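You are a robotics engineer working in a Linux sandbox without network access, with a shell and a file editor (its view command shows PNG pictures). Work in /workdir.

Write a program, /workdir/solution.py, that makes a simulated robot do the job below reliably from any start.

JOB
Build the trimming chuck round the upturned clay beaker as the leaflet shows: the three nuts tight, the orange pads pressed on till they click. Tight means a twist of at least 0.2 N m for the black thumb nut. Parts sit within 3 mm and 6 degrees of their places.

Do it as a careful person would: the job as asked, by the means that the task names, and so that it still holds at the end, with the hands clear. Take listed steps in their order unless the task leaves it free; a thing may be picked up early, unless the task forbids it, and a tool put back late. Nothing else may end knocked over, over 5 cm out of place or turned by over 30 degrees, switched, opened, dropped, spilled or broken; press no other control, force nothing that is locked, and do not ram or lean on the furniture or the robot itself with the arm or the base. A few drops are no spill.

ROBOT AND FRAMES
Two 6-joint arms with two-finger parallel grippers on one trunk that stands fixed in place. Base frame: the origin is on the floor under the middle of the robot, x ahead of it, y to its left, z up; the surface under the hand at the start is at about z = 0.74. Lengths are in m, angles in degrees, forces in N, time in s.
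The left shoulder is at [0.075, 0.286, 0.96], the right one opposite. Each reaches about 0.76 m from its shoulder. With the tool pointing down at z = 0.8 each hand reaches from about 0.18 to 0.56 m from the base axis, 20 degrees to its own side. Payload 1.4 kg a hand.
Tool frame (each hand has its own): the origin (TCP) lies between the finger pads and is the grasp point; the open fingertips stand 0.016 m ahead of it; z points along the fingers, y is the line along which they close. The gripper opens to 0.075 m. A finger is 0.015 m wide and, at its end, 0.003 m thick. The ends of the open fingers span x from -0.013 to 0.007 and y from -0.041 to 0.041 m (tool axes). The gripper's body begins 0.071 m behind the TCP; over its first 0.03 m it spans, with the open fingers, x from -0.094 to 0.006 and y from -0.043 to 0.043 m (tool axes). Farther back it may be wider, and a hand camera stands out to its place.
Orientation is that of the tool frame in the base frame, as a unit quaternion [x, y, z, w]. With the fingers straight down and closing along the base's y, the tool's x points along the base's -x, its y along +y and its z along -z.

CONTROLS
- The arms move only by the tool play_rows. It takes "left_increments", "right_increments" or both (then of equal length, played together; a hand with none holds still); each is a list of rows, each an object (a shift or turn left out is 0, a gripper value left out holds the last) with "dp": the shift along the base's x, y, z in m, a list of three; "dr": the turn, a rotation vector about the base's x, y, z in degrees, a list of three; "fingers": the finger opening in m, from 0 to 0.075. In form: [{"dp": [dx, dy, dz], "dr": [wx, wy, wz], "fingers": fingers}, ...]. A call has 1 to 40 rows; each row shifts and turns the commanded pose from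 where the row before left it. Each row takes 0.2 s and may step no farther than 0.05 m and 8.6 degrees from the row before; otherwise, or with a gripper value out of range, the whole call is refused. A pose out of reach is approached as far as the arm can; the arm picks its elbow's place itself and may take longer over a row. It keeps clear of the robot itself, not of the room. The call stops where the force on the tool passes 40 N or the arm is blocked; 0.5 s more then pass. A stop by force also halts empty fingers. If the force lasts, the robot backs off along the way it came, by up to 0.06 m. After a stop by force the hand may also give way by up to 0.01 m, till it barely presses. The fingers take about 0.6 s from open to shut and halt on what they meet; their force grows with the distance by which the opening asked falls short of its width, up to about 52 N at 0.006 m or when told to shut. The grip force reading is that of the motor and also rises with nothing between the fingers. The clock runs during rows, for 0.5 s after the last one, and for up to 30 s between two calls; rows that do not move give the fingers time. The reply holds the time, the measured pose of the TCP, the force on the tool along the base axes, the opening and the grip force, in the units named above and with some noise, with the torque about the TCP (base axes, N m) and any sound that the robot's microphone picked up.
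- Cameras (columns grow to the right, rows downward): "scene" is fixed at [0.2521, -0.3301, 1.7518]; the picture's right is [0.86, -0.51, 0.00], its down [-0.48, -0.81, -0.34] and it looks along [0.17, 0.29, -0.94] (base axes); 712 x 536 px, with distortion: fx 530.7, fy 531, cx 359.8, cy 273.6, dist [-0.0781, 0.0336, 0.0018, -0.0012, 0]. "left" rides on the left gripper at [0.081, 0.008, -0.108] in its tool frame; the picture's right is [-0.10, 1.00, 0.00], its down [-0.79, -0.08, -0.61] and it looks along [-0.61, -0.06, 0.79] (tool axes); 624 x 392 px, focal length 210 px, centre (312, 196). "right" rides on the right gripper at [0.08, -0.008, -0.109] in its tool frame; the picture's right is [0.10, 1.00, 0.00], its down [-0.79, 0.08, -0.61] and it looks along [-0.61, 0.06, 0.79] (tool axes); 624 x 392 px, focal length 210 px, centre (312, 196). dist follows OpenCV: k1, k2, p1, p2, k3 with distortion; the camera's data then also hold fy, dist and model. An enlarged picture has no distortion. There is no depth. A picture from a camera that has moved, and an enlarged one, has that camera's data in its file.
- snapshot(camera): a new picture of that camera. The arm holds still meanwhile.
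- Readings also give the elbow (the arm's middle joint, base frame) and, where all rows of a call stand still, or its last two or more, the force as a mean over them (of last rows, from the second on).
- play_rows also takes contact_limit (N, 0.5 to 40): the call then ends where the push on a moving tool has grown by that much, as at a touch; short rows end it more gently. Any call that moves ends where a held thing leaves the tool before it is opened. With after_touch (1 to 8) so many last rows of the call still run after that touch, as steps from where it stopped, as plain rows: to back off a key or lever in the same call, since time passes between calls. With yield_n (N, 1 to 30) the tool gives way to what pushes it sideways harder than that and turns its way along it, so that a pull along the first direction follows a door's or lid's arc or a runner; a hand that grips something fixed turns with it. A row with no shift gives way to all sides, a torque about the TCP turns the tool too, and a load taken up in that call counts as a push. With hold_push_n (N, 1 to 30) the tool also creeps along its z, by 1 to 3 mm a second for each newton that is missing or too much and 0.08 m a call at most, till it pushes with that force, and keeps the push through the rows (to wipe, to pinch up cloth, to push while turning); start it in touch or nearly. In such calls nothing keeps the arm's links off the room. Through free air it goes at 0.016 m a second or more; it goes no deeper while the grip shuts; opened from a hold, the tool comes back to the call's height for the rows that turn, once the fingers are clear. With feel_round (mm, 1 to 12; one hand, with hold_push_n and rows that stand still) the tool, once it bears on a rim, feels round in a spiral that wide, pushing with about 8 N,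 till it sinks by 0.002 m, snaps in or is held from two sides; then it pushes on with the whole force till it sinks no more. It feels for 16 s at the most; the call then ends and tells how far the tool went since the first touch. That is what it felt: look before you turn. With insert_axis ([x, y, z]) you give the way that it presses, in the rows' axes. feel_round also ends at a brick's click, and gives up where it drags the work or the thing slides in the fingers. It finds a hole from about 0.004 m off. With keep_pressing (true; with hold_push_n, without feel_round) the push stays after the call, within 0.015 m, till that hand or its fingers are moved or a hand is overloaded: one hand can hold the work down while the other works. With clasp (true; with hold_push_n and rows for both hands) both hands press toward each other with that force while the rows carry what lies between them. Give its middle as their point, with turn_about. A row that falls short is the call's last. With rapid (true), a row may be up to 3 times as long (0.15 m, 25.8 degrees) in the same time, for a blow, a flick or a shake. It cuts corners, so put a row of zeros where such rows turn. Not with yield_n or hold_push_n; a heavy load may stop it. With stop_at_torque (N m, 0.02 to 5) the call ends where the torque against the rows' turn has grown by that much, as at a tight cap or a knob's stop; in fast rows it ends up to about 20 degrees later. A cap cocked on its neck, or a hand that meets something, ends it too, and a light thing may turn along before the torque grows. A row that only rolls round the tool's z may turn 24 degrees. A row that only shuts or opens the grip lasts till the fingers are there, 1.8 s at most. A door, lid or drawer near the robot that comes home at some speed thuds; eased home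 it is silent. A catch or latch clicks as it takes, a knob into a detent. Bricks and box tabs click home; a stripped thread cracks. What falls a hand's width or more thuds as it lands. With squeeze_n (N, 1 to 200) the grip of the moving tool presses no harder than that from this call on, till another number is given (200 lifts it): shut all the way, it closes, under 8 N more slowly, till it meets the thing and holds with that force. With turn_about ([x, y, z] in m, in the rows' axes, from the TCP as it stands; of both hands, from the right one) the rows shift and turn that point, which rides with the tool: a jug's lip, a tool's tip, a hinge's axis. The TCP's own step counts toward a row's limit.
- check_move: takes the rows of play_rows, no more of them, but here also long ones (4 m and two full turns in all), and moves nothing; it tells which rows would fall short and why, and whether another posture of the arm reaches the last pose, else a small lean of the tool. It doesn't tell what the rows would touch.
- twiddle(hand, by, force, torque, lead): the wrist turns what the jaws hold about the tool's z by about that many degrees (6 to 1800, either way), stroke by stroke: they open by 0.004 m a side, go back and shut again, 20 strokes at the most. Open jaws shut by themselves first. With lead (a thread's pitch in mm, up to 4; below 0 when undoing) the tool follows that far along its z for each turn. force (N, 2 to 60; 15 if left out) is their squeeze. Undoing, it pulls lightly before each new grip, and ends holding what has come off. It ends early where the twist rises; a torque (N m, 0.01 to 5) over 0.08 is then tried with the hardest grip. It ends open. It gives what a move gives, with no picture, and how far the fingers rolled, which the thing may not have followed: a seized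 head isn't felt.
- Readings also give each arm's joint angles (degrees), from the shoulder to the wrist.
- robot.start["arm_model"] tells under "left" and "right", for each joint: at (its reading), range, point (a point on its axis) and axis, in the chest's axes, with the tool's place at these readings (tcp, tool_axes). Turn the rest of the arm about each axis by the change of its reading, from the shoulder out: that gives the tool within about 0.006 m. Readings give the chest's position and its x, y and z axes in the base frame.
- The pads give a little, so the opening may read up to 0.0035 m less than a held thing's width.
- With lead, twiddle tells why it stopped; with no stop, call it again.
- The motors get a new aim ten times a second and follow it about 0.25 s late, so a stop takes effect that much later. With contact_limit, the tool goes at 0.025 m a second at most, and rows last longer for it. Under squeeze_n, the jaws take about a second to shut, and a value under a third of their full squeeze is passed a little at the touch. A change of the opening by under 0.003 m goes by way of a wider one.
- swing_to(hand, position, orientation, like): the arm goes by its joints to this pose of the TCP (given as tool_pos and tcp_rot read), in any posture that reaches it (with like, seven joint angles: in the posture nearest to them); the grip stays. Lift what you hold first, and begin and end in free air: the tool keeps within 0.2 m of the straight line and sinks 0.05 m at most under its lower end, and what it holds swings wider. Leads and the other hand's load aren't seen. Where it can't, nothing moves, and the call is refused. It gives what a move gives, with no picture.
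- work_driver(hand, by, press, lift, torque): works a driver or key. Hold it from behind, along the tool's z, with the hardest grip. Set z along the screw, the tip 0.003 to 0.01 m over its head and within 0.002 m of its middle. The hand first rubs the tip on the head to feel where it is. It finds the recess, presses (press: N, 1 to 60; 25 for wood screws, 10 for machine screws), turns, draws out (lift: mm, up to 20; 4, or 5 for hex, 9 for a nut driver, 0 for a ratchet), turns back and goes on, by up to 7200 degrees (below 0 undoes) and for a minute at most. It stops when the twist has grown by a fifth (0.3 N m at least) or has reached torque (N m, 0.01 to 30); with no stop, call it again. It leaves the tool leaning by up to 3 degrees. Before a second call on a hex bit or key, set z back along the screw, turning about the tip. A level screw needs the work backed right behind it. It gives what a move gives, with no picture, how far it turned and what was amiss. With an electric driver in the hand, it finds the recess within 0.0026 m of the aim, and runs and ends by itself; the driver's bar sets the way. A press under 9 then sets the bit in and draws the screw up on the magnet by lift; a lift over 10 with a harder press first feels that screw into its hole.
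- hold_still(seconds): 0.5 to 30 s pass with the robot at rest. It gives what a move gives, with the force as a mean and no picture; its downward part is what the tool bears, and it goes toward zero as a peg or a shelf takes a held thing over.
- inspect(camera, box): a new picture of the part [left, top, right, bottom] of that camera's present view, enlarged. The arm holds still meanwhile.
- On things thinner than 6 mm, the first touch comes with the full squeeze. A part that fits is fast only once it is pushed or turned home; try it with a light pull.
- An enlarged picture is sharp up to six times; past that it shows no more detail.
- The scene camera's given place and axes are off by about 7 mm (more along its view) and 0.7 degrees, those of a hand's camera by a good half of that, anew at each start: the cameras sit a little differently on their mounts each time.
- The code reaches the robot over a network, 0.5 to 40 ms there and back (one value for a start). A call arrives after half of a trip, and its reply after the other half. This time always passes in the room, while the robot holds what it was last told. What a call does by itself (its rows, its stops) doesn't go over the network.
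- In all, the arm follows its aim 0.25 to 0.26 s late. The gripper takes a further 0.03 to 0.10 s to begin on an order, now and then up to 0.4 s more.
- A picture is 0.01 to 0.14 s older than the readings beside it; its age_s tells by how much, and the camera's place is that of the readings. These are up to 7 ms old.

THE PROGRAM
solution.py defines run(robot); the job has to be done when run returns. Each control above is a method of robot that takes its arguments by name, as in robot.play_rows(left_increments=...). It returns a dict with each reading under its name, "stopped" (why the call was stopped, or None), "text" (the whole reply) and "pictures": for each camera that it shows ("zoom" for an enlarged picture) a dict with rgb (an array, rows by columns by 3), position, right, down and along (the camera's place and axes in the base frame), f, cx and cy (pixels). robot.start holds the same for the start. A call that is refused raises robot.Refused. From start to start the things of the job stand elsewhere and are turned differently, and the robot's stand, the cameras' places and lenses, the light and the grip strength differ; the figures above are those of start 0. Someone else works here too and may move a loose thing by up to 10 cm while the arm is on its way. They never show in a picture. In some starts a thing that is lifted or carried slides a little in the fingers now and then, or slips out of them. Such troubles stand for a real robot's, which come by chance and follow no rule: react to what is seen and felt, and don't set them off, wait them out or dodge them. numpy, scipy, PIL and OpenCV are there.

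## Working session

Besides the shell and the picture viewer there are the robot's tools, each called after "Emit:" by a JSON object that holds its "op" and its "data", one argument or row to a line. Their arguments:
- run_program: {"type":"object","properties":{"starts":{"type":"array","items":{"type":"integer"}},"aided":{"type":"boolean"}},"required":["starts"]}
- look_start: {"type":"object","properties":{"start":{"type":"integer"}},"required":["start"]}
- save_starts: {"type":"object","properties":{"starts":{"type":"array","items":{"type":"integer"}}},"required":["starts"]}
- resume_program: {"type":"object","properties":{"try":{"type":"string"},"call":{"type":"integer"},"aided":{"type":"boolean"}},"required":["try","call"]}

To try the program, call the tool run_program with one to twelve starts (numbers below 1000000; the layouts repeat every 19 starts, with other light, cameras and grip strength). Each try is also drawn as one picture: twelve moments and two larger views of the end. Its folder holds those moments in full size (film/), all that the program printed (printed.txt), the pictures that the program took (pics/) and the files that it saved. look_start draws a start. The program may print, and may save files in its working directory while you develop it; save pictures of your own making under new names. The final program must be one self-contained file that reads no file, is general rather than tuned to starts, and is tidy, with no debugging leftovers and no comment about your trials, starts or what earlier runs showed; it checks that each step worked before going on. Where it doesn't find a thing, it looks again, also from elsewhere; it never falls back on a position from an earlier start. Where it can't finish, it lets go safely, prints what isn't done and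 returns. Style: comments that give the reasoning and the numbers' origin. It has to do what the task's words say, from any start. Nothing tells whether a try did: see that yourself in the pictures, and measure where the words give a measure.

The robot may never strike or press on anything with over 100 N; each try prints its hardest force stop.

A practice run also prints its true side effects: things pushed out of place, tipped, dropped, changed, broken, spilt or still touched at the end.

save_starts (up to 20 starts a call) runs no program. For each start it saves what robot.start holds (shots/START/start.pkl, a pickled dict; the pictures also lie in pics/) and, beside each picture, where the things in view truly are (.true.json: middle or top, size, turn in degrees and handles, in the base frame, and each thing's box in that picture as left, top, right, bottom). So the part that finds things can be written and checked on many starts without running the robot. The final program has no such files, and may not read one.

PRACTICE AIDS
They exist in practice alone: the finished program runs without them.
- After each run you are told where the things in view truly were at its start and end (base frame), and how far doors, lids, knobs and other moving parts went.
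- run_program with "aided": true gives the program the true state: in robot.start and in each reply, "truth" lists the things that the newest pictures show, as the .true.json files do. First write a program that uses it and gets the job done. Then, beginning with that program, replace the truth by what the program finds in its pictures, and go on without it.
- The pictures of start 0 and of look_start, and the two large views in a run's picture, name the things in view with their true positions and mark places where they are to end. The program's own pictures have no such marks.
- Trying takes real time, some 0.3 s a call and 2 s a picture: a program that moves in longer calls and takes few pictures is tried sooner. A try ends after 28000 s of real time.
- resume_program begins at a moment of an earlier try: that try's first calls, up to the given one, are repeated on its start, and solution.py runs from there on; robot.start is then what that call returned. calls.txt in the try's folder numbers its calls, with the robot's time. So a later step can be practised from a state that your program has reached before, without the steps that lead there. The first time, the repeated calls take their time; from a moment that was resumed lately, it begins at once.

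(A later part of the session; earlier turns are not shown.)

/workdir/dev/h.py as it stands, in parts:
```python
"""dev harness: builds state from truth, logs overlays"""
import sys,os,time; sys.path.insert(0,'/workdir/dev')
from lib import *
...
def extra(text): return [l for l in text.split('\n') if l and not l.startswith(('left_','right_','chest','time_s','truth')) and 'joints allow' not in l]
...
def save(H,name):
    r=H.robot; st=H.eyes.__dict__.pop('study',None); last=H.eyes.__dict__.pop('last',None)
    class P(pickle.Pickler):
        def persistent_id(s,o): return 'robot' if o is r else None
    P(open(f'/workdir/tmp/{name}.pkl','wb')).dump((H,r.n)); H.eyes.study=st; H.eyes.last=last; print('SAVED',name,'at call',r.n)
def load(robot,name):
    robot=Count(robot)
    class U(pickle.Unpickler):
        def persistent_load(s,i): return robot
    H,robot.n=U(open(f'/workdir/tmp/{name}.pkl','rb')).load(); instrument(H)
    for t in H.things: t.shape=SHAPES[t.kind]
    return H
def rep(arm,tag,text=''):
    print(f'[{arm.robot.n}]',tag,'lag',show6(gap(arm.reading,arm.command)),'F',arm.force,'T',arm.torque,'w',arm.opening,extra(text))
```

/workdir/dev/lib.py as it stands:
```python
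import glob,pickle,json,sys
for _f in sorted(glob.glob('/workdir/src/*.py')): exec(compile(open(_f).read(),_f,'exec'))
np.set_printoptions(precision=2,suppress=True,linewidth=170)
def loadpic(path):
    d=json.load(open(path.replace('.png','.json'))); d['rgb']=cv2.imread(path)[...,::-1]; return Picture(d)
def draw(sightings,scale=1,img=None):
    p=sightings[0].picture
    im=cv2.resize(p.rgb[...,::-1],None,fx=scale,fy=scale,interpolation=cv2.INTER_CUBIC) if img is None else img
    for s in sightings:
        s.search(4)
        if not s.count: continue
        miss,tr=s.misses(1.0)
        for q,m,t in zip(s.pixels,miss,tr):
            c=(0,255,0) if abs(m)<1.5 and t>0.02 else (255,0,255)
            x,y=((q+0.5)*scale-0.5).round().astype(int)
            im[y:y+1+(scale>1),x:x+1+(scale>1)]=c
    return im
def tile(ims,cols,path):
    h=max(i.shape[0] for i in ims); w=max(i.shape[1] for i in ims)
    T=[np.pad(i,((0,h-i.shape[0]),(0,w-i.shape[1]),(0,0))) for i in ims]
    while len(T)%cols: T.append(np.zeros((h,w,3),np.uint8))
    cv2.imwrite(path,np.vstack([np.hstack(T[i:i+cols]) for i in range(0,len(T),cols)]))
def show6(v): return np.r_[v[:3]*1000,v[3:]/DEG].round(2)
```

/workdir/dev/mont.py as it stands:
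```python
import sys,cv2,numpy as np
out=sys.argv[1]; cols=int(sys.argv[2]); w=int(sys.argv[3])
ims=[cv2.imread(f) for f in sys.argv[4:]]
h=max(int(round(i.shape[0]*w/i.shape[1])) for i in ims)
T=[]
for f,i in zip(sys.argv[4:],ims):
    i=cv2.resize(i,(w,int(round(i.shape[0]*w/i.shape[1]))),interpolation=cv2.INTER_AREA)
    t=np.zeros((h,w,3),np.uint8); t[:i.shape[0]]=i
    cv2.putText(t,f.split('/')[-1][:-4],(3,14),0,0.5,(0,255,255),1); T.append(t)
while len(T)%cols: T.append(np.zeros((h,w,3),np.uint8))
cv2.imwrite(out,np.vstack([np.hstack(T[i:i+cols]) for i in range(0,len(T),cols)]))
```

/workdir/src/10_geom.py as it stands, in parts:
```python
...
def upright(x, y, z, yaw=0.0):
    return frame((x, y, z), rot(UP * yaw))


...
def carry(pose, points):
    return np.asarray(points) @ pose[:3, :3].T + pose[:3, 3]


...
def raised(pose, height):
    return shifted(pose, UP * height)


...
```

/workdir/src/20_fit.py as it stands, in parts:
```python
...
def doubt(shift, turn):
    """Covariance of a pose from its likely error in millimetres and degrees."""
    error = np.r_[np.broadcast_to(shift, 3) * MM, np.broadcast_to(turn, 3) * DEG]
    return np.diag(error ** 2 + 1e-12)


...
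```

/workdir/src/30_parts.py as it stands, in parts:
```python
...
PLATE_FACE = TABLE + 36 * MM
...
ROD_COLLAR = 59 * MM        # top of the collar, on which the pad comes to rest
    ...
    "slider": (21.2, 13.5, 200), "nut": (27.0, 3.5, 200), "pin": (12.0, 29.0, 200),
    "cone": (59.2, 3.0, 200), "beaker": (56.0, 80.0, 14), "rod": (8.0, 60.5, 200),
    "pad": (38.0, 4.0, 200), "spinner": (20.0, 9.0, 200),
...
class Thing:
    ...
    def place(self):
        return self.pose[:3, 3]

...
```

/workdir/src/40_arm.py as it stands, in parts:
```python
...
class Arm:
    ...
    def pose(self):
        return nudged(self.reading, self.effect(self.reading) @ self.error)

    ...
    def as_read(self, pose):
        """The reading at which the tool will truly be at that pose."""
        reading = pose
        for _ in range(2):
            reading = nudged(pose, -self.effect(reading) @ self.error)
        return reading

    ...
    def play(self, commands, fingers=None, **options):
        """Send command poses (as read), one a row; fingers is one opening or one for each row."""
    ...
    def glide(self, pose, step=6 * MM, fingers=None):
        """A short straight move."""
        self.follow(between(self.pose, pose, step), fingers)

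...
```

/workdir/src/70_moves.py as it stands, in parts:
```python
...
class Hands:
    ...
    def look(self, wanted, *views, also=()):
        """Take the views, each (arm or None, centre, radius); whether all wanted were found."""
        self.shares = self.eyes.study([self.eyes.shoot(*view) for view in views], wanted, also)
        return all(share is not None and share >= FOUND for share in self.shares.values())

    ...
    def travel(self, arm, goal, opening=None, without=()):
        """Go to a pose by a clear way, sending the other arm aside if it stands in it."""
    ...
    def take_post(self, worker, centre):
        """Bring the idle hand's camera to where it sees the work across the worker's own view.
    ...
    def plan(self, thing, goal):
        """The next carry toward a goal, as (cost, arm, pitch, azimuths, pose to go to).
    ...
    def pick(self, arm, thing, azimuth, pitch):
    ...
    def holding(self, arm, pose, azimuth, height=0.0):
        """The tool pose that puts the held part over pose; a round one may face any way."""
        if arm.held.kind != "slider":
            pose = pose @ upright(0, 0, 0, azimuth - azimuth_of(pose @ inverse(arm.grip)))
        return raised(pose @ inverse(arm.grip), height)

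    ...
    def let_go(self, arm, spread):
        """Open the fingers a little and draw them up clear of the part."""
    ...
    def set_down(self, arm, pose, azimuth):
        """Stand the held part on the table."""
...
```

View /workdir/start0/pics/000_scene.png

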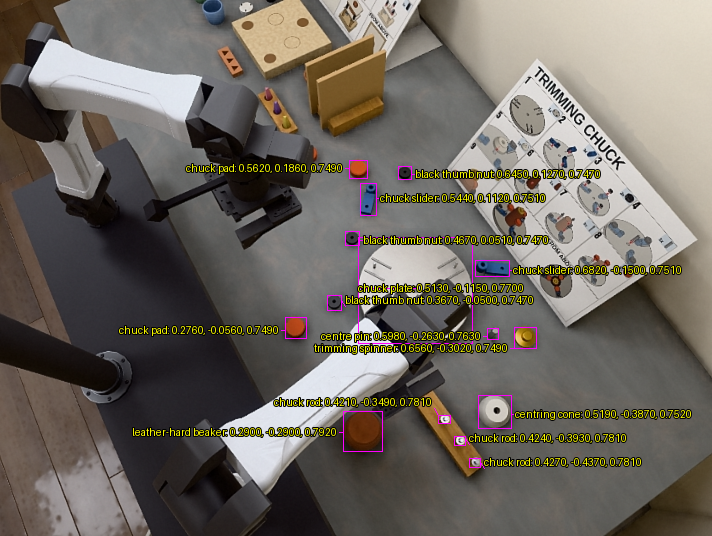

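```bash
cd /workdir && ls -la tmp | head -40; tail -60 runs/013_start0/printed.txt | cut -c1-220; grep -n "SAVED\|=====" runs/013_start0/printed.txt; wc -l runs/013_start0/calls.txt; head -3 runs/013_start0/calls.txt
```

```text
total 51508
drwxr-xr-x 2 agent agent    4096 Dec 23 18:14 .
drwxr-xr-x 9 agent agent    4096 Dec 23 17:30 ..
-rw-r--r-- 1 agent agent 5180038 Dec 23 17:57 a.pkl
-rw-r--r-- 1 agent agent 5180668 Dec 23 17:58 b.pkl
-rw-r--r-- 1 agent agent 3227311 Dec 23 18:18 b.png
-rw-r--r-- 1 agent agent 5182588 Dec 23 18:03 c.pkl
-rw-r--r-- 1 agent agent 5182896 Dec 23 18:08 d.pkl
-rw-r--r-- 1 agent agent 5184289 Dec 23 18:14 e_cone.pkl
-rw-r--r-- 1 agent agent 5183856 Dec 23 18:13 e_pin.pkl
-rw-r--r-- 1 agent agent 5182448 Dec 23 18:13 e_slider.pkl
-rw-r--r-- 1 agent agent 2123219 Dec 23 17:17 leaf.png
-rw-r--r-- 1 agent agent 2182794 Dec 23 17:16 m0.png
-rw-r--r-- 1 agent agent 1984144 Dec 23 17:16 m1.png
-rw-r--r-- 1 agent agent 2223351 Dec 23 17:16 m2.png
-rw-r--r-- 1 agent agent 2404237 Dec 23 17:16 m3.png
-rw-r--r-- 1 agent agent 2288567 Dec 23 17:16 m4.png
-rw-r--r-- 1 agent agent    3802 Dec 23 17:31 poses.pkl
[94] 3 lag [-0.62  0.35  1.14  0.11  0.09  0.06] F [-0.1 -0.2  0.8] T [-0.01  0.01 -0.01] w 0.0106 []
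[95] 1 lag [-0.83  0.04  1.25  0.09  0.08  0.17] F [0.1 0.1 0.3] T [0.   0.01 0.  ] w 0.0106 []
[96] -1 lag [-0.94 -0.67  1.66  0.11  0.08  0.06] F [ 0.7 -0.1  1.7] T [-0.03  0.05 -0.03] w 0.0106 []
[97] -3 lag [-1.25  0.02  3.37 -0.05  0.16  0.16] F [-0.8 -0.7  4.5] T [-0.03  0.05  0.03] w 0.0106 []
[99] look {'pin': 0.99, 'plate': 0.76} ld[ 0.09  0.07 -0.07 -0.02  0.   -0.01] rd[ 0.68 -0.01  0.55 -0.05 -0.07 -0.1 ] pind[ -0.63  -0.1  -16.09  -0.17   0.1    0.05]
err [-0.58 -0.2   0.46 -0.04  0.18 24.97]
[104] look {'pin': 0.97, 'plate': 0.85} ld[ 0.13  0.08 -0.15 -0.02 -0.02 -0.  ] rd[-0.57 -0.65 -0.6  -0.21  0.04  0.04] pind[-0.1   0.19 -0.53  0.13 -0.41 -0.  ]
final [-0.3  -0.12  0.86 -0.11 -0.18 24.89]
===== cone
plan 0.74 right 12.0 350.0 695.0 [ 0.51 -0.12  0.78]
[106] look {'cone': 0.92} rd[ 0.    0.06 -0.92  0.21 -0.25 -0.  ] coned[ 0.1  -0.55  0.02 -0.01  0.02  0.  ]
[108] look {'cone': 0.9} rd[-0.01  0.07 -0.43  0.1  -0.09 -0.  ] coned[ 0.08 -0.46  0.04 -0.01  0.02 -0.01]
[110] look {'cone': 0.91} rd[ 0.01  0.05 -0.06  0.   -0.04 -0.  ] coned[-0.02 -0.18  0.   -0.    0.01 -0.01]
[113] look {'cone': 0.93} rd[0. 0. 0. 0. 0. 0.] coned[-0.94  0.4  22.64  0.11  0.32  0.1 ]
[113] picked lag [-0.66  0.05 -2.72  0.03  0.27  0.1 ] F [ 1.8  0.  -1. ] T [ 0.   -0.04 -0.02] w 0.0578 []
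[118] look {'cone': 0.93, 'plate': 0.9} ld[-0.51  0.36  1.17  0.28 -0.12 -0.03] rd[ 0.05  1.34  0.65 -0.07 -0.23  0.05] coned[ -6.79 275.23  62.58  -0.1   -0.35 -15.04]
[121] look {'cone': 0.94, 'pin': 0.95} ld[ 0.38  0.02 -0.25 -0.07  0.02  0.03] rd[-0.38  1.06 -0.4   0.06 -0.07  0.07] coned[  0.42  -1.16 -12.96   0.03  -0.04  -0.16] pind[ 0.04  0.01 -0.    0.04 -0.1  -0.  ]
err [-0.85  1.4  36.33  0.03 -0.06 62.87]
SAVED e_cone at call 121
[122] 32 lag [-0.14  0.25  1.02  0.07  0.03  0.13] F [0.4 0.4 0.2] T [-0.01  0.03  0.02] w 0.0578 []
[123] 28 lag [-0.32  0.37  0.62  0.07  0.04  0.12] F [-2.7 -1.2  0.1] T [0.   0.01 0.  ] w 0.0578 []
[124] 24 lag [-0.4   0.29  1.32  0.17  0.02  0.24] F [0.4 0.7 0.6] T [ 0.02  0.02 -0.02] w 0.0578 []
[125] 20 lag [-0.58  0.01  0.32  0.05  0.06  0.23] F [-3.  -0.1  0. ] T [ 0.03 -0.03  0.  ] w 0.0578 []
[126] 16 lag [ 0.03  0.25 -0.08  0.05  0.06  0.23] F [-0.6 -0.6  0.3] T [ 0.02  0.01 -0.01] w 0.0578 []
[127] 12 lag [0.05 0.18 0.22 0.05 0.07 0.22] F [-0.3 -1.2  0.2] T [-0.02  0.   -0.05] w 0.0578 []
[128] 10 lag [-0.64  0.75 -0.18  0.07  0.19  0.33] F [-4.9 -1.7 -1.2] T [0.   0.01 0.04] w 0.0578 []
[129] 8 lag [-0.43  0.11 -0.48  0.05  0.08  0.22] F [-2.2 -1.3  0.3] T [ 0.04  0.03 -0.05] w 0.0578 []
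[130] 6 lag [ 0.18 -0.42  0.41  0.07  0.08  0.11] F [-1.1  0.   0.3] T [0.01 0.   0.  ] w 0.0578 []
[131] 4 lag [ 0.18  0.05 -0.09  0.05  0.08  0.22] F [-0.5 -0.3  0. ] T [-0.02  0.   -0.02] w 0.0578 []
[132] 2 lag [-0.11  0.02  0.41  0.05  0.09  0.22] F [0.6 0.3 0.3] T [-0.04  0.03  0.01] w 0.0578 []
[133] 0 lag [-0.3  -0.01  1.21  0.05  0.09  0.22] F [1.7 1.  1.7] T [ 0.03 -0.03 -0.02] w 0.0578 []
[134] -2 lag [-0.2  -0.44  2.72  0.08  0.2   0.21] F [-2.   0.1  3.9] T [0.03 0.   0.  ] w 0.0578 []
[135] -4 lag [-0.38 -0.38  4.31  0.19  0.18  0.22] F [2.3 1.7 7.1] T [ 0.14 -0.06 -0.02] w 0.0578 []
[137] look {'cone': 0.89, 'pin': 0.93} ld[-0.06  0.11 -0.08 -0.04 -0.   -0.02] rd[ 0.35  0.22  0.58 -0.01 -0.05  0.03] coned[  0.98  -1.84 -35.69   0.1    0.24   0.13] pind[ 0.21 -0.03 -0.06  0.06  0.17  0.  ]
err [ 0.13 -0.44  0.64  0.25  0.09 63.  ]
[142] look {'cone': 0.87, 'pin': 0.9} ld[ 0.1   0.16 -0.09 -0.01  0.01 -0.03] rd[ 0.14 -1.58 -0.96 -0.1   0.03 -0.23] coned[-0.   -0.79 -0.94 -0.2  -0.01 -0.  ] pind[-0.04  0.07  0.04  0.    0.01  0.  ]
final [ 0.32 -0.37  0.67  0.04  0.06 62.99]
===== beaker
plan 0.4 right 12.0 0.0 20.0 [ 0.51 -0.12  0.78]
[144] look {'beaker': 0.85} rd[ 1.18  1.34 -1.08  0.2   0.23  0.08] beakerd[ 0.64  0.43  0.08  0.03 -0.06  0.74]
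[146] look {'beaker': 0.86} rd[ 1.51  0.75 -0.3   0.02  0.28 -0.07] beakerd[ 0.77  0.5   0.08  0.04 -0.08  0.16]
[148] look {'beaker': 0.87} rd[ 0.35  0.66 -0.    0.05  0.17  0.08] beakerd[ 0.66  0.32  0.03  0.01 -0.04  3.5 ]
[151] look {'beaker': 0.54} rd[ 0.1  -0.33  0.26 -0.06  0.05 -0.07] beakerd[-0.74  0.11 17.36  0.58 -2.91  0.06]
[151] picked lag [-0.99 -0.36 -0.88 -0.09 -0.03  0.08] F [ 1.5  1.1 -3.3] T [ 0.   -0.02  0.  ] w 0.053 []
Traceback (most recent call last):
  File "solution.py", line 35, in run
    beaker=bring('beaker',plate.pose,0.034,-0.006,on=[cone])
  File "solution.py", line 17, in bring
    H.travel(arm,H.holding(arm,goal,az2,mouth+0.015)); key=carry(goal,feature)+mouth*UP
    ~~~~~~~~^^^^^^^^^^^^^^^^^^^^^^^^^^^^^^^^^^^^^^^^^
  File "/workdir/src/70_moves.py", line 49, in travel
    arm.follow(way, opening)
    ~~~~~~~~~~^^^^^^^^^^^^^^
  File "/workdir/src/40_arm.py", line 201, in follow
    raise Trouble(f"the {self.side} arm was stopped on its way")
lib.Trouble: the right arm was stopped on its way
4:===== slider
14:SAVED e_slider at call 26
30:===== slider
40:SAVED e_slider at call 62
47:===== pin
57:SAVED e_pin at call 89
70:===== cone
80:SAVED e_cone at call 121
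99:===== beaker
152 runs/013_start0/calls.txt
1 3.4 s play_rows
2 4.3 s play_rows
3 4.3 s inspect
```

```bash
cd /workdir && sed -i 's/"beaker": (56.0, 80.0, 14)/"beaker": (56.0, 80.0, 30)/' src/30_parts.py && cat > solution.py <<'EOF'
import sys; sys.path.insert(0,'/workdir/dev')
from h import *
def run(robot):
    H=load(robot,'e_cone'); L,R=H.arms; plate=H.plate
    def down(arm,thing,goal,az2,mouth,end,give,key,obs,r,on):
        h=mouth+0.003
        while h>end:
            h-=2*MM if h<0.014 else 4*MM
            ok,t=arm.play([arm.as_read(H.holding(arm,goal,az2,h))]*2)
            if h<0.014: rep(arm,round(h*1000),t)
            if arm.reading[2,3]-arm.command[2,3]>give: break
        H.look([thing,*on],(arm,key,r),(obs,key,r)); print('err',show6(gap(thing.pose,goal)))
        H.let_go(arm,doubt(2,2))
        H.look([thing,*on],(arm,thing.middle,r+0.01),(obs,thing.middle,r+0.01)); print('final',show6(gap(thing.pose,goal)))
        thing.fitted=True; return thing
    def bring(kind,goal,mouth,end,give=3*MM,feature=(0,0,0),on=()):
        print('=====',kind)
        thing=min((t for t in H.things if t.kind==kind and not t.fitted),key=lambda t:H.plan(t,goal)[0])
        while 1:
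            cost,arm,pitch,(az,az2),pose=H.plan(thing,goal); print('plan',round(cost,2),arm.side,pitch/DEG,az/DEG,az2/DEG,pose[:3,3])
            H.pick(arm,thing,az,pitch); rep(arm,'picked')
            if pose is goal: break
            H.set_down(arm,pose,az2)
        H.travel(arm,H.holding(arm,goal,az2,mouth+0.015)); key=carry(goal,feature)+mouth*UP
        obs=H.take_post(arm,key); r=max(thing.shape.reach,0.025)
        H.look([thing,plate],(arm,key,0.08),(obs,key,0.08))
        arm.glide(H.holding(arm,goal,az2,mouth+0.003))
        H.look([thing,*on],(arm,key,r),(obs,key,r)); print('err',show6(gap(thing.pose,goal)))
        arm.glide(H.holding(arm,goal,az2,mouth+0.003))
        save(H,'e_'+kind)
        return down(arm,thing,goal,az2,mouth,end,give,key,obs,r,on)
    pin=[t for t in H.things if t.kind=='pin'][0]; cone=R.held
    down(R,cone,upright(*pin.place[:2],PLATE_FACE),695*DEG,0.033,-0.006,3*MM,pin.place+0.04*UP,L,0.04,[pin])
    sl=[t for t in H.things if t.kind=='slider' and t.fitted]
    beaker=bring('beaker',plate.pose,0.034,-0.006,on=[cone])
    rods=[bring('rod',upright(*s.place[:2],PLATE_FACE+0.008),0.014,-0.015,on=[s]) for s in sl]
    for rod in rods: bring('pad',upright(*carry(rod.pose,[0,0,ROD_COLLAR])),0.013,-0.022,give=0.016,on=[rod])
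    bring('spinner',raised(beaker.pose,0.105),0,-0.012,on=[beaker])
EOF
```

```text
(no output)
```

Emit:
{"op": "resume_program", "data": {
  "try": "013_start0",
  "call": 121
}}

```text
start 0: the program crashed; ended at 185 s after 31 calls; force stops 0; side effects: ks rack was pushed out of place; picture: runs/015_start0/film.png
truly, at the start (base frame, m): chuck plate middle [0.513, -0.115, 0.77], turned -90.0 degrees; centre pin middle [0.598, -0.263, 0.763], turned 0.0 degrees; centring cone middle [0.519, -0.387, 0.752], turned 78.0 degrees; leather-hard beaker middle [0.29, -0.29, 0.792], turned 79.0 degrees; trimming spinner middle [0.656, -0.302, 0.749], turned 128.0 degrees; chuck slider middle [0.682, -0.15, 0.751], turned -37.0 degrees; chuck rod middle [0.421, -0.349, 0.781], turned -86.0 degrees; chuck slider middle [0.544, 0.112, 0.751], turned -133.0 degrees; chuck rod middle [0.424, -0.393, 0.781], turned -86.0 degrees; chuck slider middle [0.379, 0.211, 0.751], turned 5.0 degrees; chuck rod middle [0.427, -0.437, 0.781], turned -86.0 degrees; black thumb nut middle [0.467, 0.051, 0.747], turned 68.0 degrees; chuck pad middle [0.562, 0.186, 0.749], turned -111.0 degrees; black thumb nut middle [0.645, 0.127, 0.747], turned -64.0 degrees; chuck pad middle [0.276, -0.056, 0.749], turned -100.0 degrees; black thumb nut middle [0.367, -0.05, 0.747], turned 24.0 degrees
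truly, at the end (base frame, m): chuck plate middle [0.513, -0.115, 0.77], turned -90.0 degrees; centre pin middle [0.513, -0.115, 0.785], turned 25.0 degrees; centring cone middle [0.513, -0.115, 0.788], turned 63.0 degrees; leather-hard beaker middle [0.28, -0.285, 0.792], turned 79.0 degrees; trimming spinner middle [0.656, -0.302, 0.749], turned 128.0 degrees; chuck slider middle [0.682, -0.15, 0.751], turned -37.0 degrees; chuck rod middle [0.421, -0.349, 0.781], turned -86.0 degrees; chuck slider middle [0.476, -0.055, 0.798], turned 120.0 degrees; chuck rod middle [0.424, -0.393, 0.781], turned -86.0 degrees; chuck slider middle [0.586, -0.115, 0.787], turned 0.0 degrees; chuck rod middle [0.427, -0.437, 0.781], turned -86.0 degrees; black thumb nut middle [0.467, 0.051, 0.747], turned 68.0 degrees; chuck pad middle [0.582, 0.121, 0.749], turned -116.0 degrees; black thumb nut middle [0.645, 0.127, 0.747], turned -64.0 degrees; chuck pad middle [0.276, -0.056, 0.749], turned -100.0 degrees; black thumb nut middle [0.367, -0.05, 0.747], turned 24.0 degrees
 0.08  0.11] F [0.4 0.2 0.7] T [-0.01  0.01 -0.05] w 0.0578 []
[131] 4 lag [ 0.42 -0.07 -0.13  0.08  0.19  0.22] F [-1.9  0.4 -0.3] T [-0.02 -0.03 -0.05] w 0.0578 []
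[132] 2 lag [-0.17  0.08 -0.03  0.08  0.2   0.21] F [1.4 0.3 0.5] T [-0.02  0.04 -0.01] w 0.0578 []
[133] 0 lag [-0.56  0.25  1.27  0.08  0.2   0.21] F [5.7 2.1 3.2] T [ 0.08 -0.01  0.  ] w 0.0578 []
[134] -2 lag [-0.55 -0.08  2.77  0.08  0.2   0.21] F [-1.3 -0.1  4.4] T [ 0.05 -0.06  0.  ] w 0.0578 []
[135] -4 lag [-0.65  0.4   4.17  0.15  0.07  0.34] F [2.2 0.4 7.1] T [ 0.13 -0.08 -0.01] w 0.0578 []
[137] look {'cone': 0.92, 'pin': 0.95} ld[-0.07  0.01 -0.13 -0.04 -0.   -0.04] rd[ 0.82 -0.28  0.56 -0.05 -0.03 -0.14] coned[  1.    -1.55 -35.66   0.05   0.28  -0.  ] pind[ 0.17  0.22 -0.01  0.09  0.28  0.  ]
err [ 0.09 -0.17  0.67  0.23  0.16 62.86]
[142] look {'cone': 0.86, 'pin': 0.91} ld[ 0.08  0.18 -0.09 -0.01  0.01 -0.02] rd[-0.3  -0.45 -1.   -0.08  0.01 -0.05] coned[-0.21 -0.01 -0.87 -0.17 -0.25  0.  ] pind[ 0.12 -0.12 -0.05 -0.03 -0.11 -0.  ]
final [ 0.14 -0.23  0.64 -0.   -0.   62.8 ]
===== beaker
plan 0.4 right 12.0 0.0 20.0 [ 0.51 -0.12  0.78]
[144] look {'beaker': 0.86} rd[ 1.15  1.27 -1.06  0.2   0.22  0.07] beakerd[ 0.64  0.41  0.07  0.03 -0.05  0.81]
[146] look {'beaker': 0.87} rd[ 1.19  0.68 -0.24  0.01  0.27 -0.06] beakerd[ 0.76  0.51  0.06  0.04 -0.07  2.87]
[148] look {'beaker': 0.89} rd[0.01 0.71 0.43 0.04 0.08 0.12] beakerd[ 0.43 -0.05 -0.    0.01 -0.02  3.06]
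[151] look {'beaker': 0.47} rd[ 0.11 -0.67  0.07 -0.08  0.11 -0.18] beakerd[-2.87 -0.72 20.73  0.02 -1.53 -0.05]
[151] picked lag [-1.36  0.22 -0.32 -0.11 -0.12  0.13] F [ 2.6  0.  -2.3] T [-0.01 -0.03 -0.04] w 0.0528 []
Traceback (most recent call last):
  File "solution.py", line 35, in run
    beaker=bring('beaker',plate.pose,0.034,-0.006,on=[cone])
  File "solution.py", line 24, in bring
    H.travel(arm,H.holding(arm,goal,az2,mouth+0.015)); key=carry(goal,feature)+mouth*UP
    ~~~~~~~~^^^^^^^^^^^^^^^^^^^^^^^^^^^^^^^^^^^^^^^^^
  File "/workdir/src/70_moves.py", line 49, in travel
    arm.follow(way, opening)
    ~~~~~~~~~~^^^^^^^^^^^^^^
  File "/workdir/src/40_arm.py", line 201, in follow
    raise Trouble(f"the {self.side} arm was stopped on its way")
lib.Trouble: the right arm was stopped on its way
```

```bash
cd /workdir && ls runs/015_start0 runs/015_start0/film; cd runs/015_start0; python ../../dev/mont.py /workdir/tmp/b.png 2 624 L0148.jpg L0151.jpg film/$(ls film | tail -3 | head -1) film/$(ls film | tail -1); tail -5 calls.txt
```

```text
runs/015_start0:
K0137.pkl
K0142.pkl
K0144.pkl
K0146.pkl
K0148.pkl
K0151.pkl
L0137.jpg
L0142.jpg
L0144.jpg
L0146.jpg
L0148.jpg
L0151.jpg
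calls.txt
film
film.png
pics
printed.txt
solution.py

runs/015_start0/film:
00_0s.png
01_15s.png
02_35s.png
03_46s.png
04_59s.png
05_71s.png
06_95s.png
07_108s.png
08_121s.png
09_142s.png
10_169s.png
11_185s.png
148 179.1 s inspect
149 181.0 s play_rows
150 182.7 s play_rows
151 182.7 s inspect
152 185.2 s play_rows
```

View /workdir/tmp/b.png

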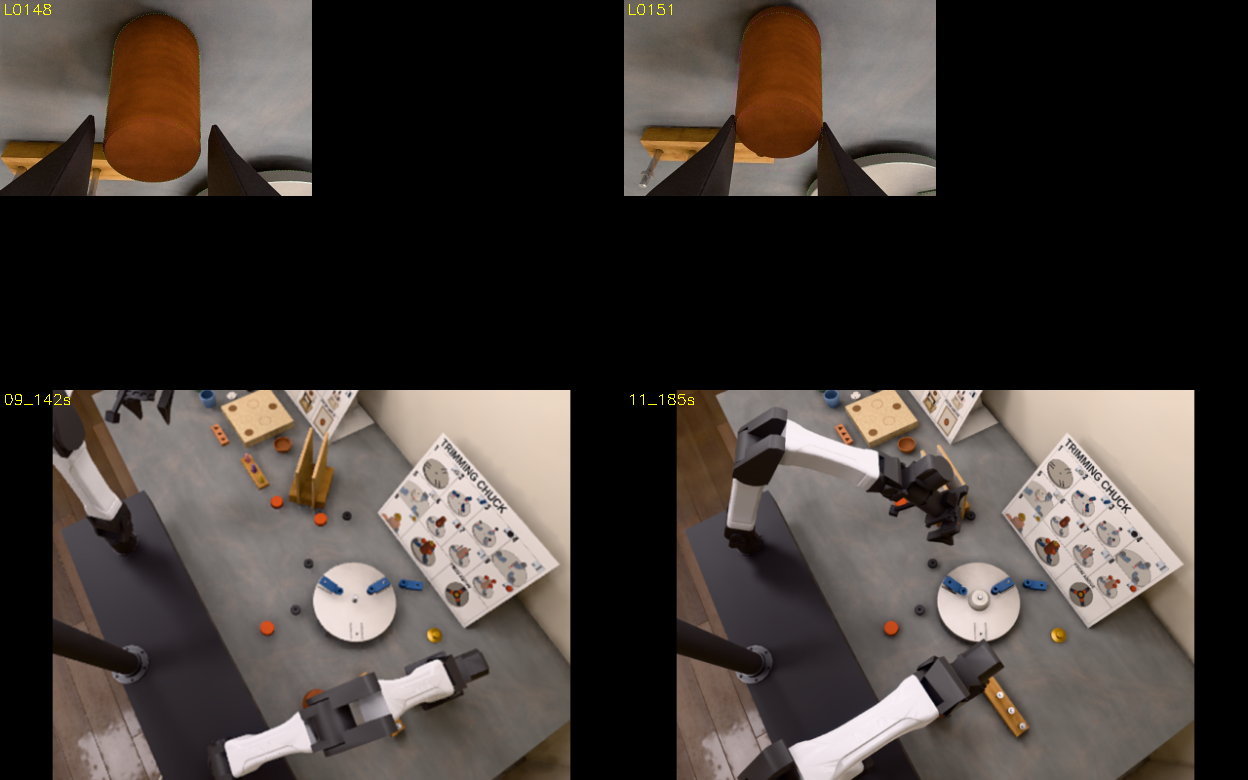

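```bash
cd /workdir && cat > solution.py <<'EOF'
import sys; sys.path.insert(0,'/workdir/dev')
from h import *
def run(robot):
    def p(tag,r): print(tag,r['time_s'],r['right_tool_pos'],r['right_gripper_width'],r['right_grasp_force'],r['right_ft_force'],extra(r['text']))
    p('start',robot.start)
    for sq in (30,200):
        p('close',robot.play_rows(right_increments=[{'fingers':0.0}]*2,squeeze_n=sq))
        p('wait',robot.play_rows(right_increments=[{}]*4))
        for i in range(5): p('up',robot.play_rows(right_increments=[{'dp':[0,0,0.001]}]*4+[{}]))
        p('hold',robot.hold_still(seconds=2))
        robot.snapshot(camera='right')
        for i in range(1): p('down',robot.play_rows(right_increments=[{'dp':[0,0,-0.002]}]*10+[{}]))
        p('open',robot.play_rows(right_increments=[{'fingers':0.07}]*2))
EOF
```

```text
(no output)
```

Emit:
{"op": "resume_program", "data": {
  "try": "015_start0",
  "call": 148
}}

```text
start 0: the program ran to its end; ended at 212 s after 22 calls; force stops 0; side effects: ks rack was pushed out of place; picture: runs/016_start0/film.png
truly, at the start (base frame, m): chuck plate middle [0.513, -0.115, 0.77], turned -90.0 degrees; centre pin middle [0.598, -0.263, 0.763], turned 0.0 degrees; centring cone middle [0.519, -0.387, 0.752], turned 78.0 degrees; leather-hard beaker middle [0.29, -0.29, 0.792], turned 79.0 degrees; trimming spinner middle [0.656, -0.302, 0.749], turned 128.0 degrees; chuck slider middle [0.682, -0.15, 0.751], turned -37.0 degrees; chuck rod middle [0.421, -0.349, 0.781], turned -86.0 degrees; chuck slider middle [0.544, 0.112, 0.751], turned -133.0 degrees; chuck rod middle [0.424, -0.393, 0.781], turned -86.0 degrees; chuck slider middle [0.379, 0.211, 0.751], turned 5.0 degrees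; chuck rod middle [0.427, -0.437, 0.781], turned -86.0 degrees; black thumb nut middle [0.467, 0.051, 0.747], turned 68.0 degrees; chuck pad middle [0.562, 0.186, 0.749], turned -111.0 degrees; black thumb nut middle [0.645, 0.127, 0.747], turned -64.0 degrees; chuck pad middle [0.276, -0.056, 0.749], turned -100.0 degrees; black thumb nut middle [0.367, -0.05, 0.747], turned 24.0 degrees
truly, at the end (base frame, m): chuck plate middle [0.513, -0.115, 0.77], turned -90.0 degrees; centre pin middle [0.513, -0.115, 0.785], turned 25.0 degrees; centring cone middle [0.513, -0.115, 0.788], turned 63.0 degrees; leather-hard beaker middle [0.289, -0.29, 0.792], turned 79.0 degrees; trimming spinner middle [0.656, -0.302, 0.749], turned 128.0 degrees; chuck slider middle [0.682, -0.15, 0.751], turned -37.0 degrees; chuck rod middle [0.421, -0.349, 0.781], turned -86.0 degrees; chuck slider middle [0.476, -0.055, 0.798], turned 120.0 degrees; chuck rod middle [0.424, -0.393, 0.781], turned -86.0 degrees; chuck slider middle [0.586, -0.115, 0.787], turned 0.0 degrees; chuck rod middle [0.427, -0.437, 0.781], turned -86.0 degrees; black thumb nut middle [0.467, 0.051, 0.747], turned 68.0 degrees; chuck pad middle [0.582, 0.121, 0.749], turned -116.0 degrees; black thumb nut middle [0.645, 0.127, 0.747], turned -64.0 degrees; chuck pad middle [0.276, -0.056, 0.749], turned -100.0 degrees; black thumb nut middle [0.367, -0.05, 0.747], turned 24.0 degrees
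start 179.1 [0.2866, -0.2901, 0.838] 0.07 0.1 [-0.5, 0.1, 1.2] ['2.23 times; it has an f, cx and cy of its own']
close 180.8 [0.2863, -0.2899, 0.8372] 0.0554 30.1 [-2.4, 0.7, 1.2] []
wait 182.2 [0.2863, -0.2899, 0.8372] 0.0554 30.7 [-2.5, 0.1, 0.3] []
up 183.7 [0.286, -0.2894, 0.8401] 0.0554 30.7 [0.0, 0.3, -2.3] []
up 185.2 [0.2857, -0.2896, 0.8447] 0.0554 30.6 [0.3, 0.6, -3.2] []
up 186.7 [0.2858, -0.2897, 0.8481] 0.0554 30.3 [-0.2, 0.8, -3.8] []
up 188.2 [0.2863, -0.2899, 0.8524] 0.0554 30.6 [-0.6, 0.2, -2.3] []
up 189.7 [0.2861, -0.2892, 0.8558] 0.0554 30.6 [0.6, -0.2, -2.9] []
hold 192.2 [0.2862, -0.2892, 0.8559] 0.0554 30.2 [0.6, -1.1, -2.4] []
down 195.0 [0.2867, -0.2893, 0.8383] 0.0554 30.7 [-1.6, 0.4, -1.1] []
open 196.1 [0.2867, -0.2895, 0.8377] 0.0695 0.0 [-0.1, -1.1, 0.2] []
close 197.2 [0.2866, -0.2896, 0.8377] 0.0552 51.9 [0.4, 0.4, 0.4] []
wait 198.5 [0.2866, -0.2896, 0.8377] 0.0552 51.5 [-0.1, -0.2, -0.3] []
up 200.0 [0.2865, -0.2893, 0.8408] 0.0552 51.5 [1.0, -0.3, -2.1] []
up 201.5 [0.2859, -0.2892, 0.8446] 0.0552 51.8 [-0.2, 0.0, -4.1] []
up 203.1 [0.2871, -0.2895, 0.8491] 0.0552 51.4 [1.5, 0.0, -3.4] []
up 204.6 [0.2866, -0.2898, 0.8527] 0.0552 52.1 [-0.7, -0.6, -3.4] []
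up 206.1 [0.2862, -0.2898, 0.8555] 0.0552 52.3 [-0.5, 0.9, -3.7] []
hold 208.6 [0.2863, -0.2898, 0.8556] 0.0552 51.5 [0.4, 0.2, -2.5] []
down 211.3 [0.2864, -0.2897, 0.8379] 0.0552 51.6 [-0.7, 0.2, 0.8] []
open 212.4 [0.2865, -0.2892, 0.8377] 0.0702 0.0 [0.9, -0.8, -0.1] []
```

```bash
cd /workdir && cat > solution.py <<'EOF'
import sys; sys.path.insert(0,'/workdir/dev')
from h import *
def run(robot):
    def p(tag,r): print(tag,r['time_s'],r['right_tool_pos'],r['right_gripper_width'],r['right_grasp_force'],r['right_ft_force'],extra(r['text']))
    for sq in (200,30,200):
        p('close',robot.play_rows(right_increments=[{'fingers':0.0}]*2,squeeze_n=sq))
        p('up',robot.play_rows(right_increments=[{'dp':[0,0,0.005]}]*5+[{}]))
        p('up',robot.play_rows(right_increments=[{'dp':[0,0,0.005]}]*5+[{}]))
        p('hold',robot.hold_still(seconds=2))
        robot.snapshot(camera='right')
        for i in range(1): p('down',robot.play_rows(right_increments=[{'dp':[0,0,-0.005]}]*10+[{}]))
        p('open',robot.play_rows(right_increments=[{'fingers':0.07}]*2))
EOF
```

```text
(no output)
```

Emit:
{"op": "resume_program", "data": {
  "try": "015_start0",
  "call": 148
}}

```text
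start 0: the program ran to its end; ended at 215 s after 21 calls; force stops 0; side effects: ks rack was pushed out of place; picture: runs/017_start0/film.png
truly, at the start (base frame, m): chuck plate middle [0.513, -0.115, 0.77], turned -90.0 degrees; centre pin middle [0.598, -0.263, 0.763], turned 0.0 degrees; centring cone middle [0.519, -0.387, 0.752], turned 78.0 degrees; leather-hard beaker middle [0.29, -0.29, 0.792], turned 79.0 degrees; trimming spinner middle [0.656, -0.302, 0.749], turned 128.0 degrees; chuck slider middle [0.682, -0.15, 0.751], turned -37.0 degrees; chuck rod middle [0.421, -0.349, 0.781], turned -86.0 degrees; chuck slider middle [0.544, 0.112, 0.751], turned -133.0 degrees; chuck rod middle [0.424, -0.393, 0.781], turned -86.0 degrees; chuck slider middle [0.379, 0.211, 0.751], turned 5.0 degrees; chuck rod middle [0.427, -0.437, 0.781], turned -86.0 degrees; black thumb nut middle [0.467, 0.051, 0.747], turned 68.0 degrees; chuck pad middle [0.562, 0.186, 0.749], turned -111.0 degrees; black thumb nut middle [0.645, 0.127, 0.747], turned -64.0 degrees; chuck pad middle [0.276, -0.056, 0.749], turned -100.0 degrees; black thumb nut middle [0.367, -0.05, 0.747], turned 24.0 degrees
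truly, at the end (base frame, m): chuck plate middle [0.513, -0.115, 0.77], turned -90.0 degrees; centre pin middle [0.513, -0.115, 0.785], turned 25.0 degrees; centring cone middle [0.513, -0.115, 0.788], turned 63.0 degrees; leather-hard beaker middle [0.288, -0.289, 0.792], turned 79.0 degrees; trimming spinner middle [0.656, -0.302, 0.749], turned 128.0 degrees; chuck slider middle [0.682, -0.15, 0.751], turned -37.0 degrees; chuck rod middle [0.421, -0.349, 0.781], turned -86.0 degrees; chuck slider middle [0.476, -0.055, 0.798], turned 120.0 degrees; chuck rod middle [0.424, -0.393, 0.781], turned -86.0 degrees; chuck slider middle [0.586, -0.115, 0.787], turned 0.0 degrees; chuck rod middle [0.427, -0.437, 0.781], turned -86.0 degrees; black thumb nut middle [0.467, 0.051, 0.747], turned 68.0 degrees; chuck pad middle [0.582, 0.121, 0.749], turned -116.0 degrees; black thumb nut middle [0.645, 0.127, 0.747], turned -64.0 degrees; chuck pad middle [0.276, -0.056, 0.749], turned -100.0 degrees; black thumb nut middle [0.367, -0.05, 0.747], turned 24.0 degrees
close 180.8 [0.2867, -0.2899, 0.8376] 0.0553 51.7 [-0.4, -0.1, 1.0] []
up 182.5 [0.2854, -0.2897, 0.8614] 0.0553 51.6 [0.0, -1.1, -2.4] []
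up 184.2 [0.2864, -0.2898, 0.8856] 0.0553 51.7 [0.3, 0.9, -2.7] []
hold 186.7 [0.2865, -0.2898, 0.8857] 0.0553 52.0 [0.5, 0.7, -2.9] []
down 189.4 [0.2856, -0.2884, 0.8381] 0.0553 52.4 [-0.9, 0.1, 0.4] []
open 190.5 [0.2861, -0.2891, 0.8378] 0.0703 0.0 [-0.3, 1.1, 0.1] []
close 192.2 [0.2868, -0.2889, 0.8382] 0.0554 30.7 [0.1, -0.6, 1.3] []
up 194.0 [0.2862, -0.2898, 0.861] 0.0554 30.5 [0.7, 0.0, -3.0] []
up 195.7 [0.286, -0.2894, 0.8865] 0.0554 31.0 [1.2, 0.0, -3.2] []
hold 198.2 [0.2861, -0.2894, 0.8865] 0.0554 30.8 [-0.8, -0.1, -2.3] []
down 200.9 [0.2854, -0.2893, 0.8381] 0.0554 30.5 [-1.3, -0.9, 2.4] []
open 202.9 [0.2854, -0.2894, 0.8382] 0.0704 0.0 [-0.4, 0.1, 1.0] []
close 204.5 [0.2854, -0.2896, 0.8382] 0.0551 51.6 [0.3, -0.8, -0.2] []
up 206.2 [0.2865, -0.2898, 0.8613] 0.0551 51.6 [0.4, 0.0, -2.0] []
up 207.9 [0.2861, -0.2895, 0.8867] 0.0551 51.3 [0.6, 0.2, -4.1] []
hold 210.4 [0.2862, -0.2895, 0.8867] 0.0551 52.0 [0.4, 0.1, -3.8] []
down 213.2 [0.2866, -0.2895, 0.838] 0.0551 51.5 [-0.3, 0.2, 5.8] []
open 215.1 [0.2867, -0.2898, 0.8382] 0.0701 0.0 [-0.1, 0.4, -0.1] []
```

```bash
cd /workdir && cat > solution.py <<'EOF'
import sys; sys.path.insert(0,'/workdir/dev')
from h import *
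def run(robot):
    def p(tag,r): print(tag,r['time_s'],r['right_tool_pos'],r['right_gripper_width'],r['right_grasp_force'],r['right_ft_force'],extra(r['text']))
    p('start',robot.start)
    p('up',robot.play_rows(right_increments=[{'dp':[0,0,0.005]}]*5+[{}]))
    p('hold',robot.hold_still(seconds=2))
    p('up',robot.play_rows(right_increments=[{'dp':[0,0,0.005]}]*5+[{}]))
EOF
```

```text
(no output)
```

Emit:
{"op": "resume_program", "data": {
  "try": "015_start0",
  "call": 149
}}

```text
start 0: the program ran to its end; ended at 187 s after 3 calls; force stops 0; side effects: ks rack was pushed out of place; tc beaker is still touched; picture: runs/018_start0/film.png
truly, at the start (base frame, m): chuck plate middle [0.513, -0.115, 0.77], turned -90.0 degrees; centre pin middle [0.598, -0.263, 0.763], turned 0.0 degrees; centring cone middle [0.519, -0.387, 0.752], turned 78.0 degrees; leather-hard beaker middle [0.29, -0.29, 0.792], turned 79.0 degrees; trimming spinner middle [0.656, -0.302, 0.749], turned 128.0 degrees; chuck slider middle [0.682, -0.15, 0.751], turned -37.0 degrees; chuck rod middle [0.421, -0.349, 0.781], turned -86.0 degrees; chuck slider middle [0.544, 0.112, 0.751], turned -133.0 degrees; chuck rod middle [0.424, -0.393, 0.781], turned -86.0 degrees; chuck slider middle [0.379, 0.211, 0.751], turned 5.0 degrees; chuck rod middle [0.427, -0.437, 0.781], turned -86.0 degrees; black thumb nut middle [0.467, 0.051, 0.747], turned 68.0 degrees; chuck pad middle [0.562, 0.186, 0.749], turned -111.0 degrees; black thumb nut middle [0.645, 0.127, 0.747], turned -64.0 degrees; chuck pad middle [0.276, -0.056, 0.749], turned -100.0 degrees; black thumb nut middle [0.367, -0.05, 0.747], turned 24.0 degrees
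truly, at the end (base frame, m): chuck plate middle [0.513, -0.115, 0.77], turned -90.0 degrees; centre pin middle [0.513, -0.115, 0.785], turned 25.0 degrees; centring cone middle [0.513, -0.115, 0.788], turned 63.0 degrees; leather-hard beaker middle [0.289, -0.289, 0.841], turned 79.0 degrees; trimming spinner middle [0.656, -0.302, 0.749], turned 128.0 degrees; chuck slider middle [0.682, -0.15, 0.751], turned -37.0 degrees; chuck rod middle [0.421, -0.349, 0.781], turned -86.0 degrees; chuck slider middle [0.476, -0.055, 0.798], turned 120.0 degrees; chuck rod middle [0.424, -0.393, 0.781], turned -86.0 degrees; chuck slider middle [0.586, -0.115, 0.787], turned 0.0 degrees; chuck rod middle [0.427, -0.437, 0.781], turned -86.0 degrees; black thumb nut middle [0.467, 0.051, 0.747], turned 68.0 degrees; chuck pad middle [0.582, 0.121, 0.749], turned -116.0 degrees; black thumb nut middle [0.645, 0.127, 0.747], turned -64.0 degrees; chuck pad middle [0.276, -0.056, 0.749], turned -100.0 degrees; black thumb nut middle [0.367, -0.05, 0.747], turned 24.0 degrees
start 181.0 [0.2862, -0.2898, 0.8371] 0.0554 30.7 [-2.2, -0.8, 0.2] []
up 182.7 [0.2858, -0.289, 0.8623] 0.0554 30.4 [-2.8, -0.6, -2.0] []
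hold 185.2 [0.2858, -0.289, 0.8623] 0.0554 30.3 [-0.8, -0.7, -3.3] []
up 186.9 [0.2859, -0.2893, 0.8861] 0.0554 30.5 [0.7, -1.1, -2.9] []
```

```bash
cd /workdir && cat > solution.py <<'EOF'
import sys; sys.path.insert(0,'/workdir/dev')
from h import *
def run(robot):
    def p(tag,r): print(tag,r['time_s'],r['right_tool_pos'],r['right_gripper_width'],r['right_grasp_force'],r['right_ft_force'],r['stopped'],extra(r['text']))
    p('start',robot.start)
    p('hold',robot.hold_still(seconds=1))
    p('up',robot.play_rows(right_increments=[{'dp':[0,0,0.005]}]*5+[{}]))
EOF
```

```text
(no output)
```

Emit:
{"op": "resume_program", "data": {
  "try": "015_start0",
  "call": 150
}}

```text
start 0: the program ran to its end; ended at 186 s after 2 calls; force stops 0; side effects: ks rack was pushed out of place; tc beaker is still touched; picture: runs/019_start0/film.png
truly, at the start (base frame, m): chuck plate middle [0.513, -0.115, 0.77], turned -90.0 degrees; centre pin middle [0.598, -0.263, 0.763], turned 0.0 degrees; centring cone middle [0.519, -0.387, 0.752], turned 78.0 degrees; leather-hard beaker middle [0.29, -0.29, 0.792], turned 79.0 degrees; trimming spinner middle [0.656, -0.302, 0.749], turned 128.0 degrees; chuck slider middle [0.682, -0.15, 0.751], turned -37.0 degrees; chuck rod middle [0.421, -0.349, 0.781], turned -86.0 degrees; chuck slider middle [0.544, 0.112, 0.751], turned -133.0 degrees; chuck rod middle [0.424, -0.393, 0.781], turned -86.0 degrees; chuck slider middle [0.379, 0.211, 0.751], turned 5.0 degrees; chuck rod middle [0.427, -0.437, 0.781], turned -86.0 degrees; black thumb nut middle [0.467, 0.051, 0.747], turned 68.0 degrees; chuck pad middle [0.562, 0.186, 0.749], turned -111.0 degrees; black thumb nut middle [0.645, 0.127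, 0.747], turned -64.0 degrees; chuck pad middle [0.276, -0.056, 0.749], turned -100.0 degrees; black thumb nut middle [0.367, -0.05, 0.747], turned 24.0 degrees
truly, at the end (base frame, m): chuck plate middle [0.513, -0.115, 0.77], turned -90.0 degrees; centre pin middle [0.513, -0.115, 0.785], turned 25.0 degrees; centring cone middle [0.513, -0.115, 0.788], turned 63.0 degrees; leather-hard beaker middle [0.288, -0.289, 0.841], turned 79.0 degrees; trimming spinner middle [0.656, -0.302, 0.749], turned 128.0 degrees; chuck slider middle [0.682, -0.15, 0.751], turned -37.0 degrees; chuck rod middle [0.421, -0.349, 0.781], turned -86.0 degrees; chuck slider middle [0.476, -0.055, 0.798], turned 120.0 degrees; chuck rod middle [0.424, -0.393, 0.781], turned -86.0 degrees; chuck slider middle [0.586, -0.115, 0.787], turned 0.0 degrees; chuck rod middle [0.427, -0.437, 0.781], turned -86.0 degrees; black thumb nut middle [0.467, 0.051, 0.747], turned 68.0 degrees; chuck pad middle [0.582, 0.121, 0.749], turned -116.0 degrees; black thumb nut middle [0.645, 0.127, 0.747], turned -64.0 degrees; chuck pad middle [0.276, -0.056, 0.749], turned -100.0 degrees; black thumb nut middle [0.367, -0.05, 0.747], turned 24.0 degrees
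start 182.7 [0.2847, -0.2891, 0.8619] 0.0554 30.3 [0.7, 0.3, -3.7] None []
hold 184.2 [0.2847, -0.2891, 0.8619] 0.0554 30.9 [1.1, 0.2, -2.4] None []
up 185.9 [0.2858, -0.2889, 0.8858] 0.0554 30.4 [1.3, -0.3, -2.0] None []
```

```bash
cd /workdir && sed -i 's/"beaker": (56.0, 80.0, 30)/"beaker": (58.0, 72.0, 40)/' src/30_parts.py && cp runs/015_start0/solution.py solution.py && sed -i 's/if h<0.014: rep/if h<0.005: rep/' solution.py
```

```text
(no output)
```

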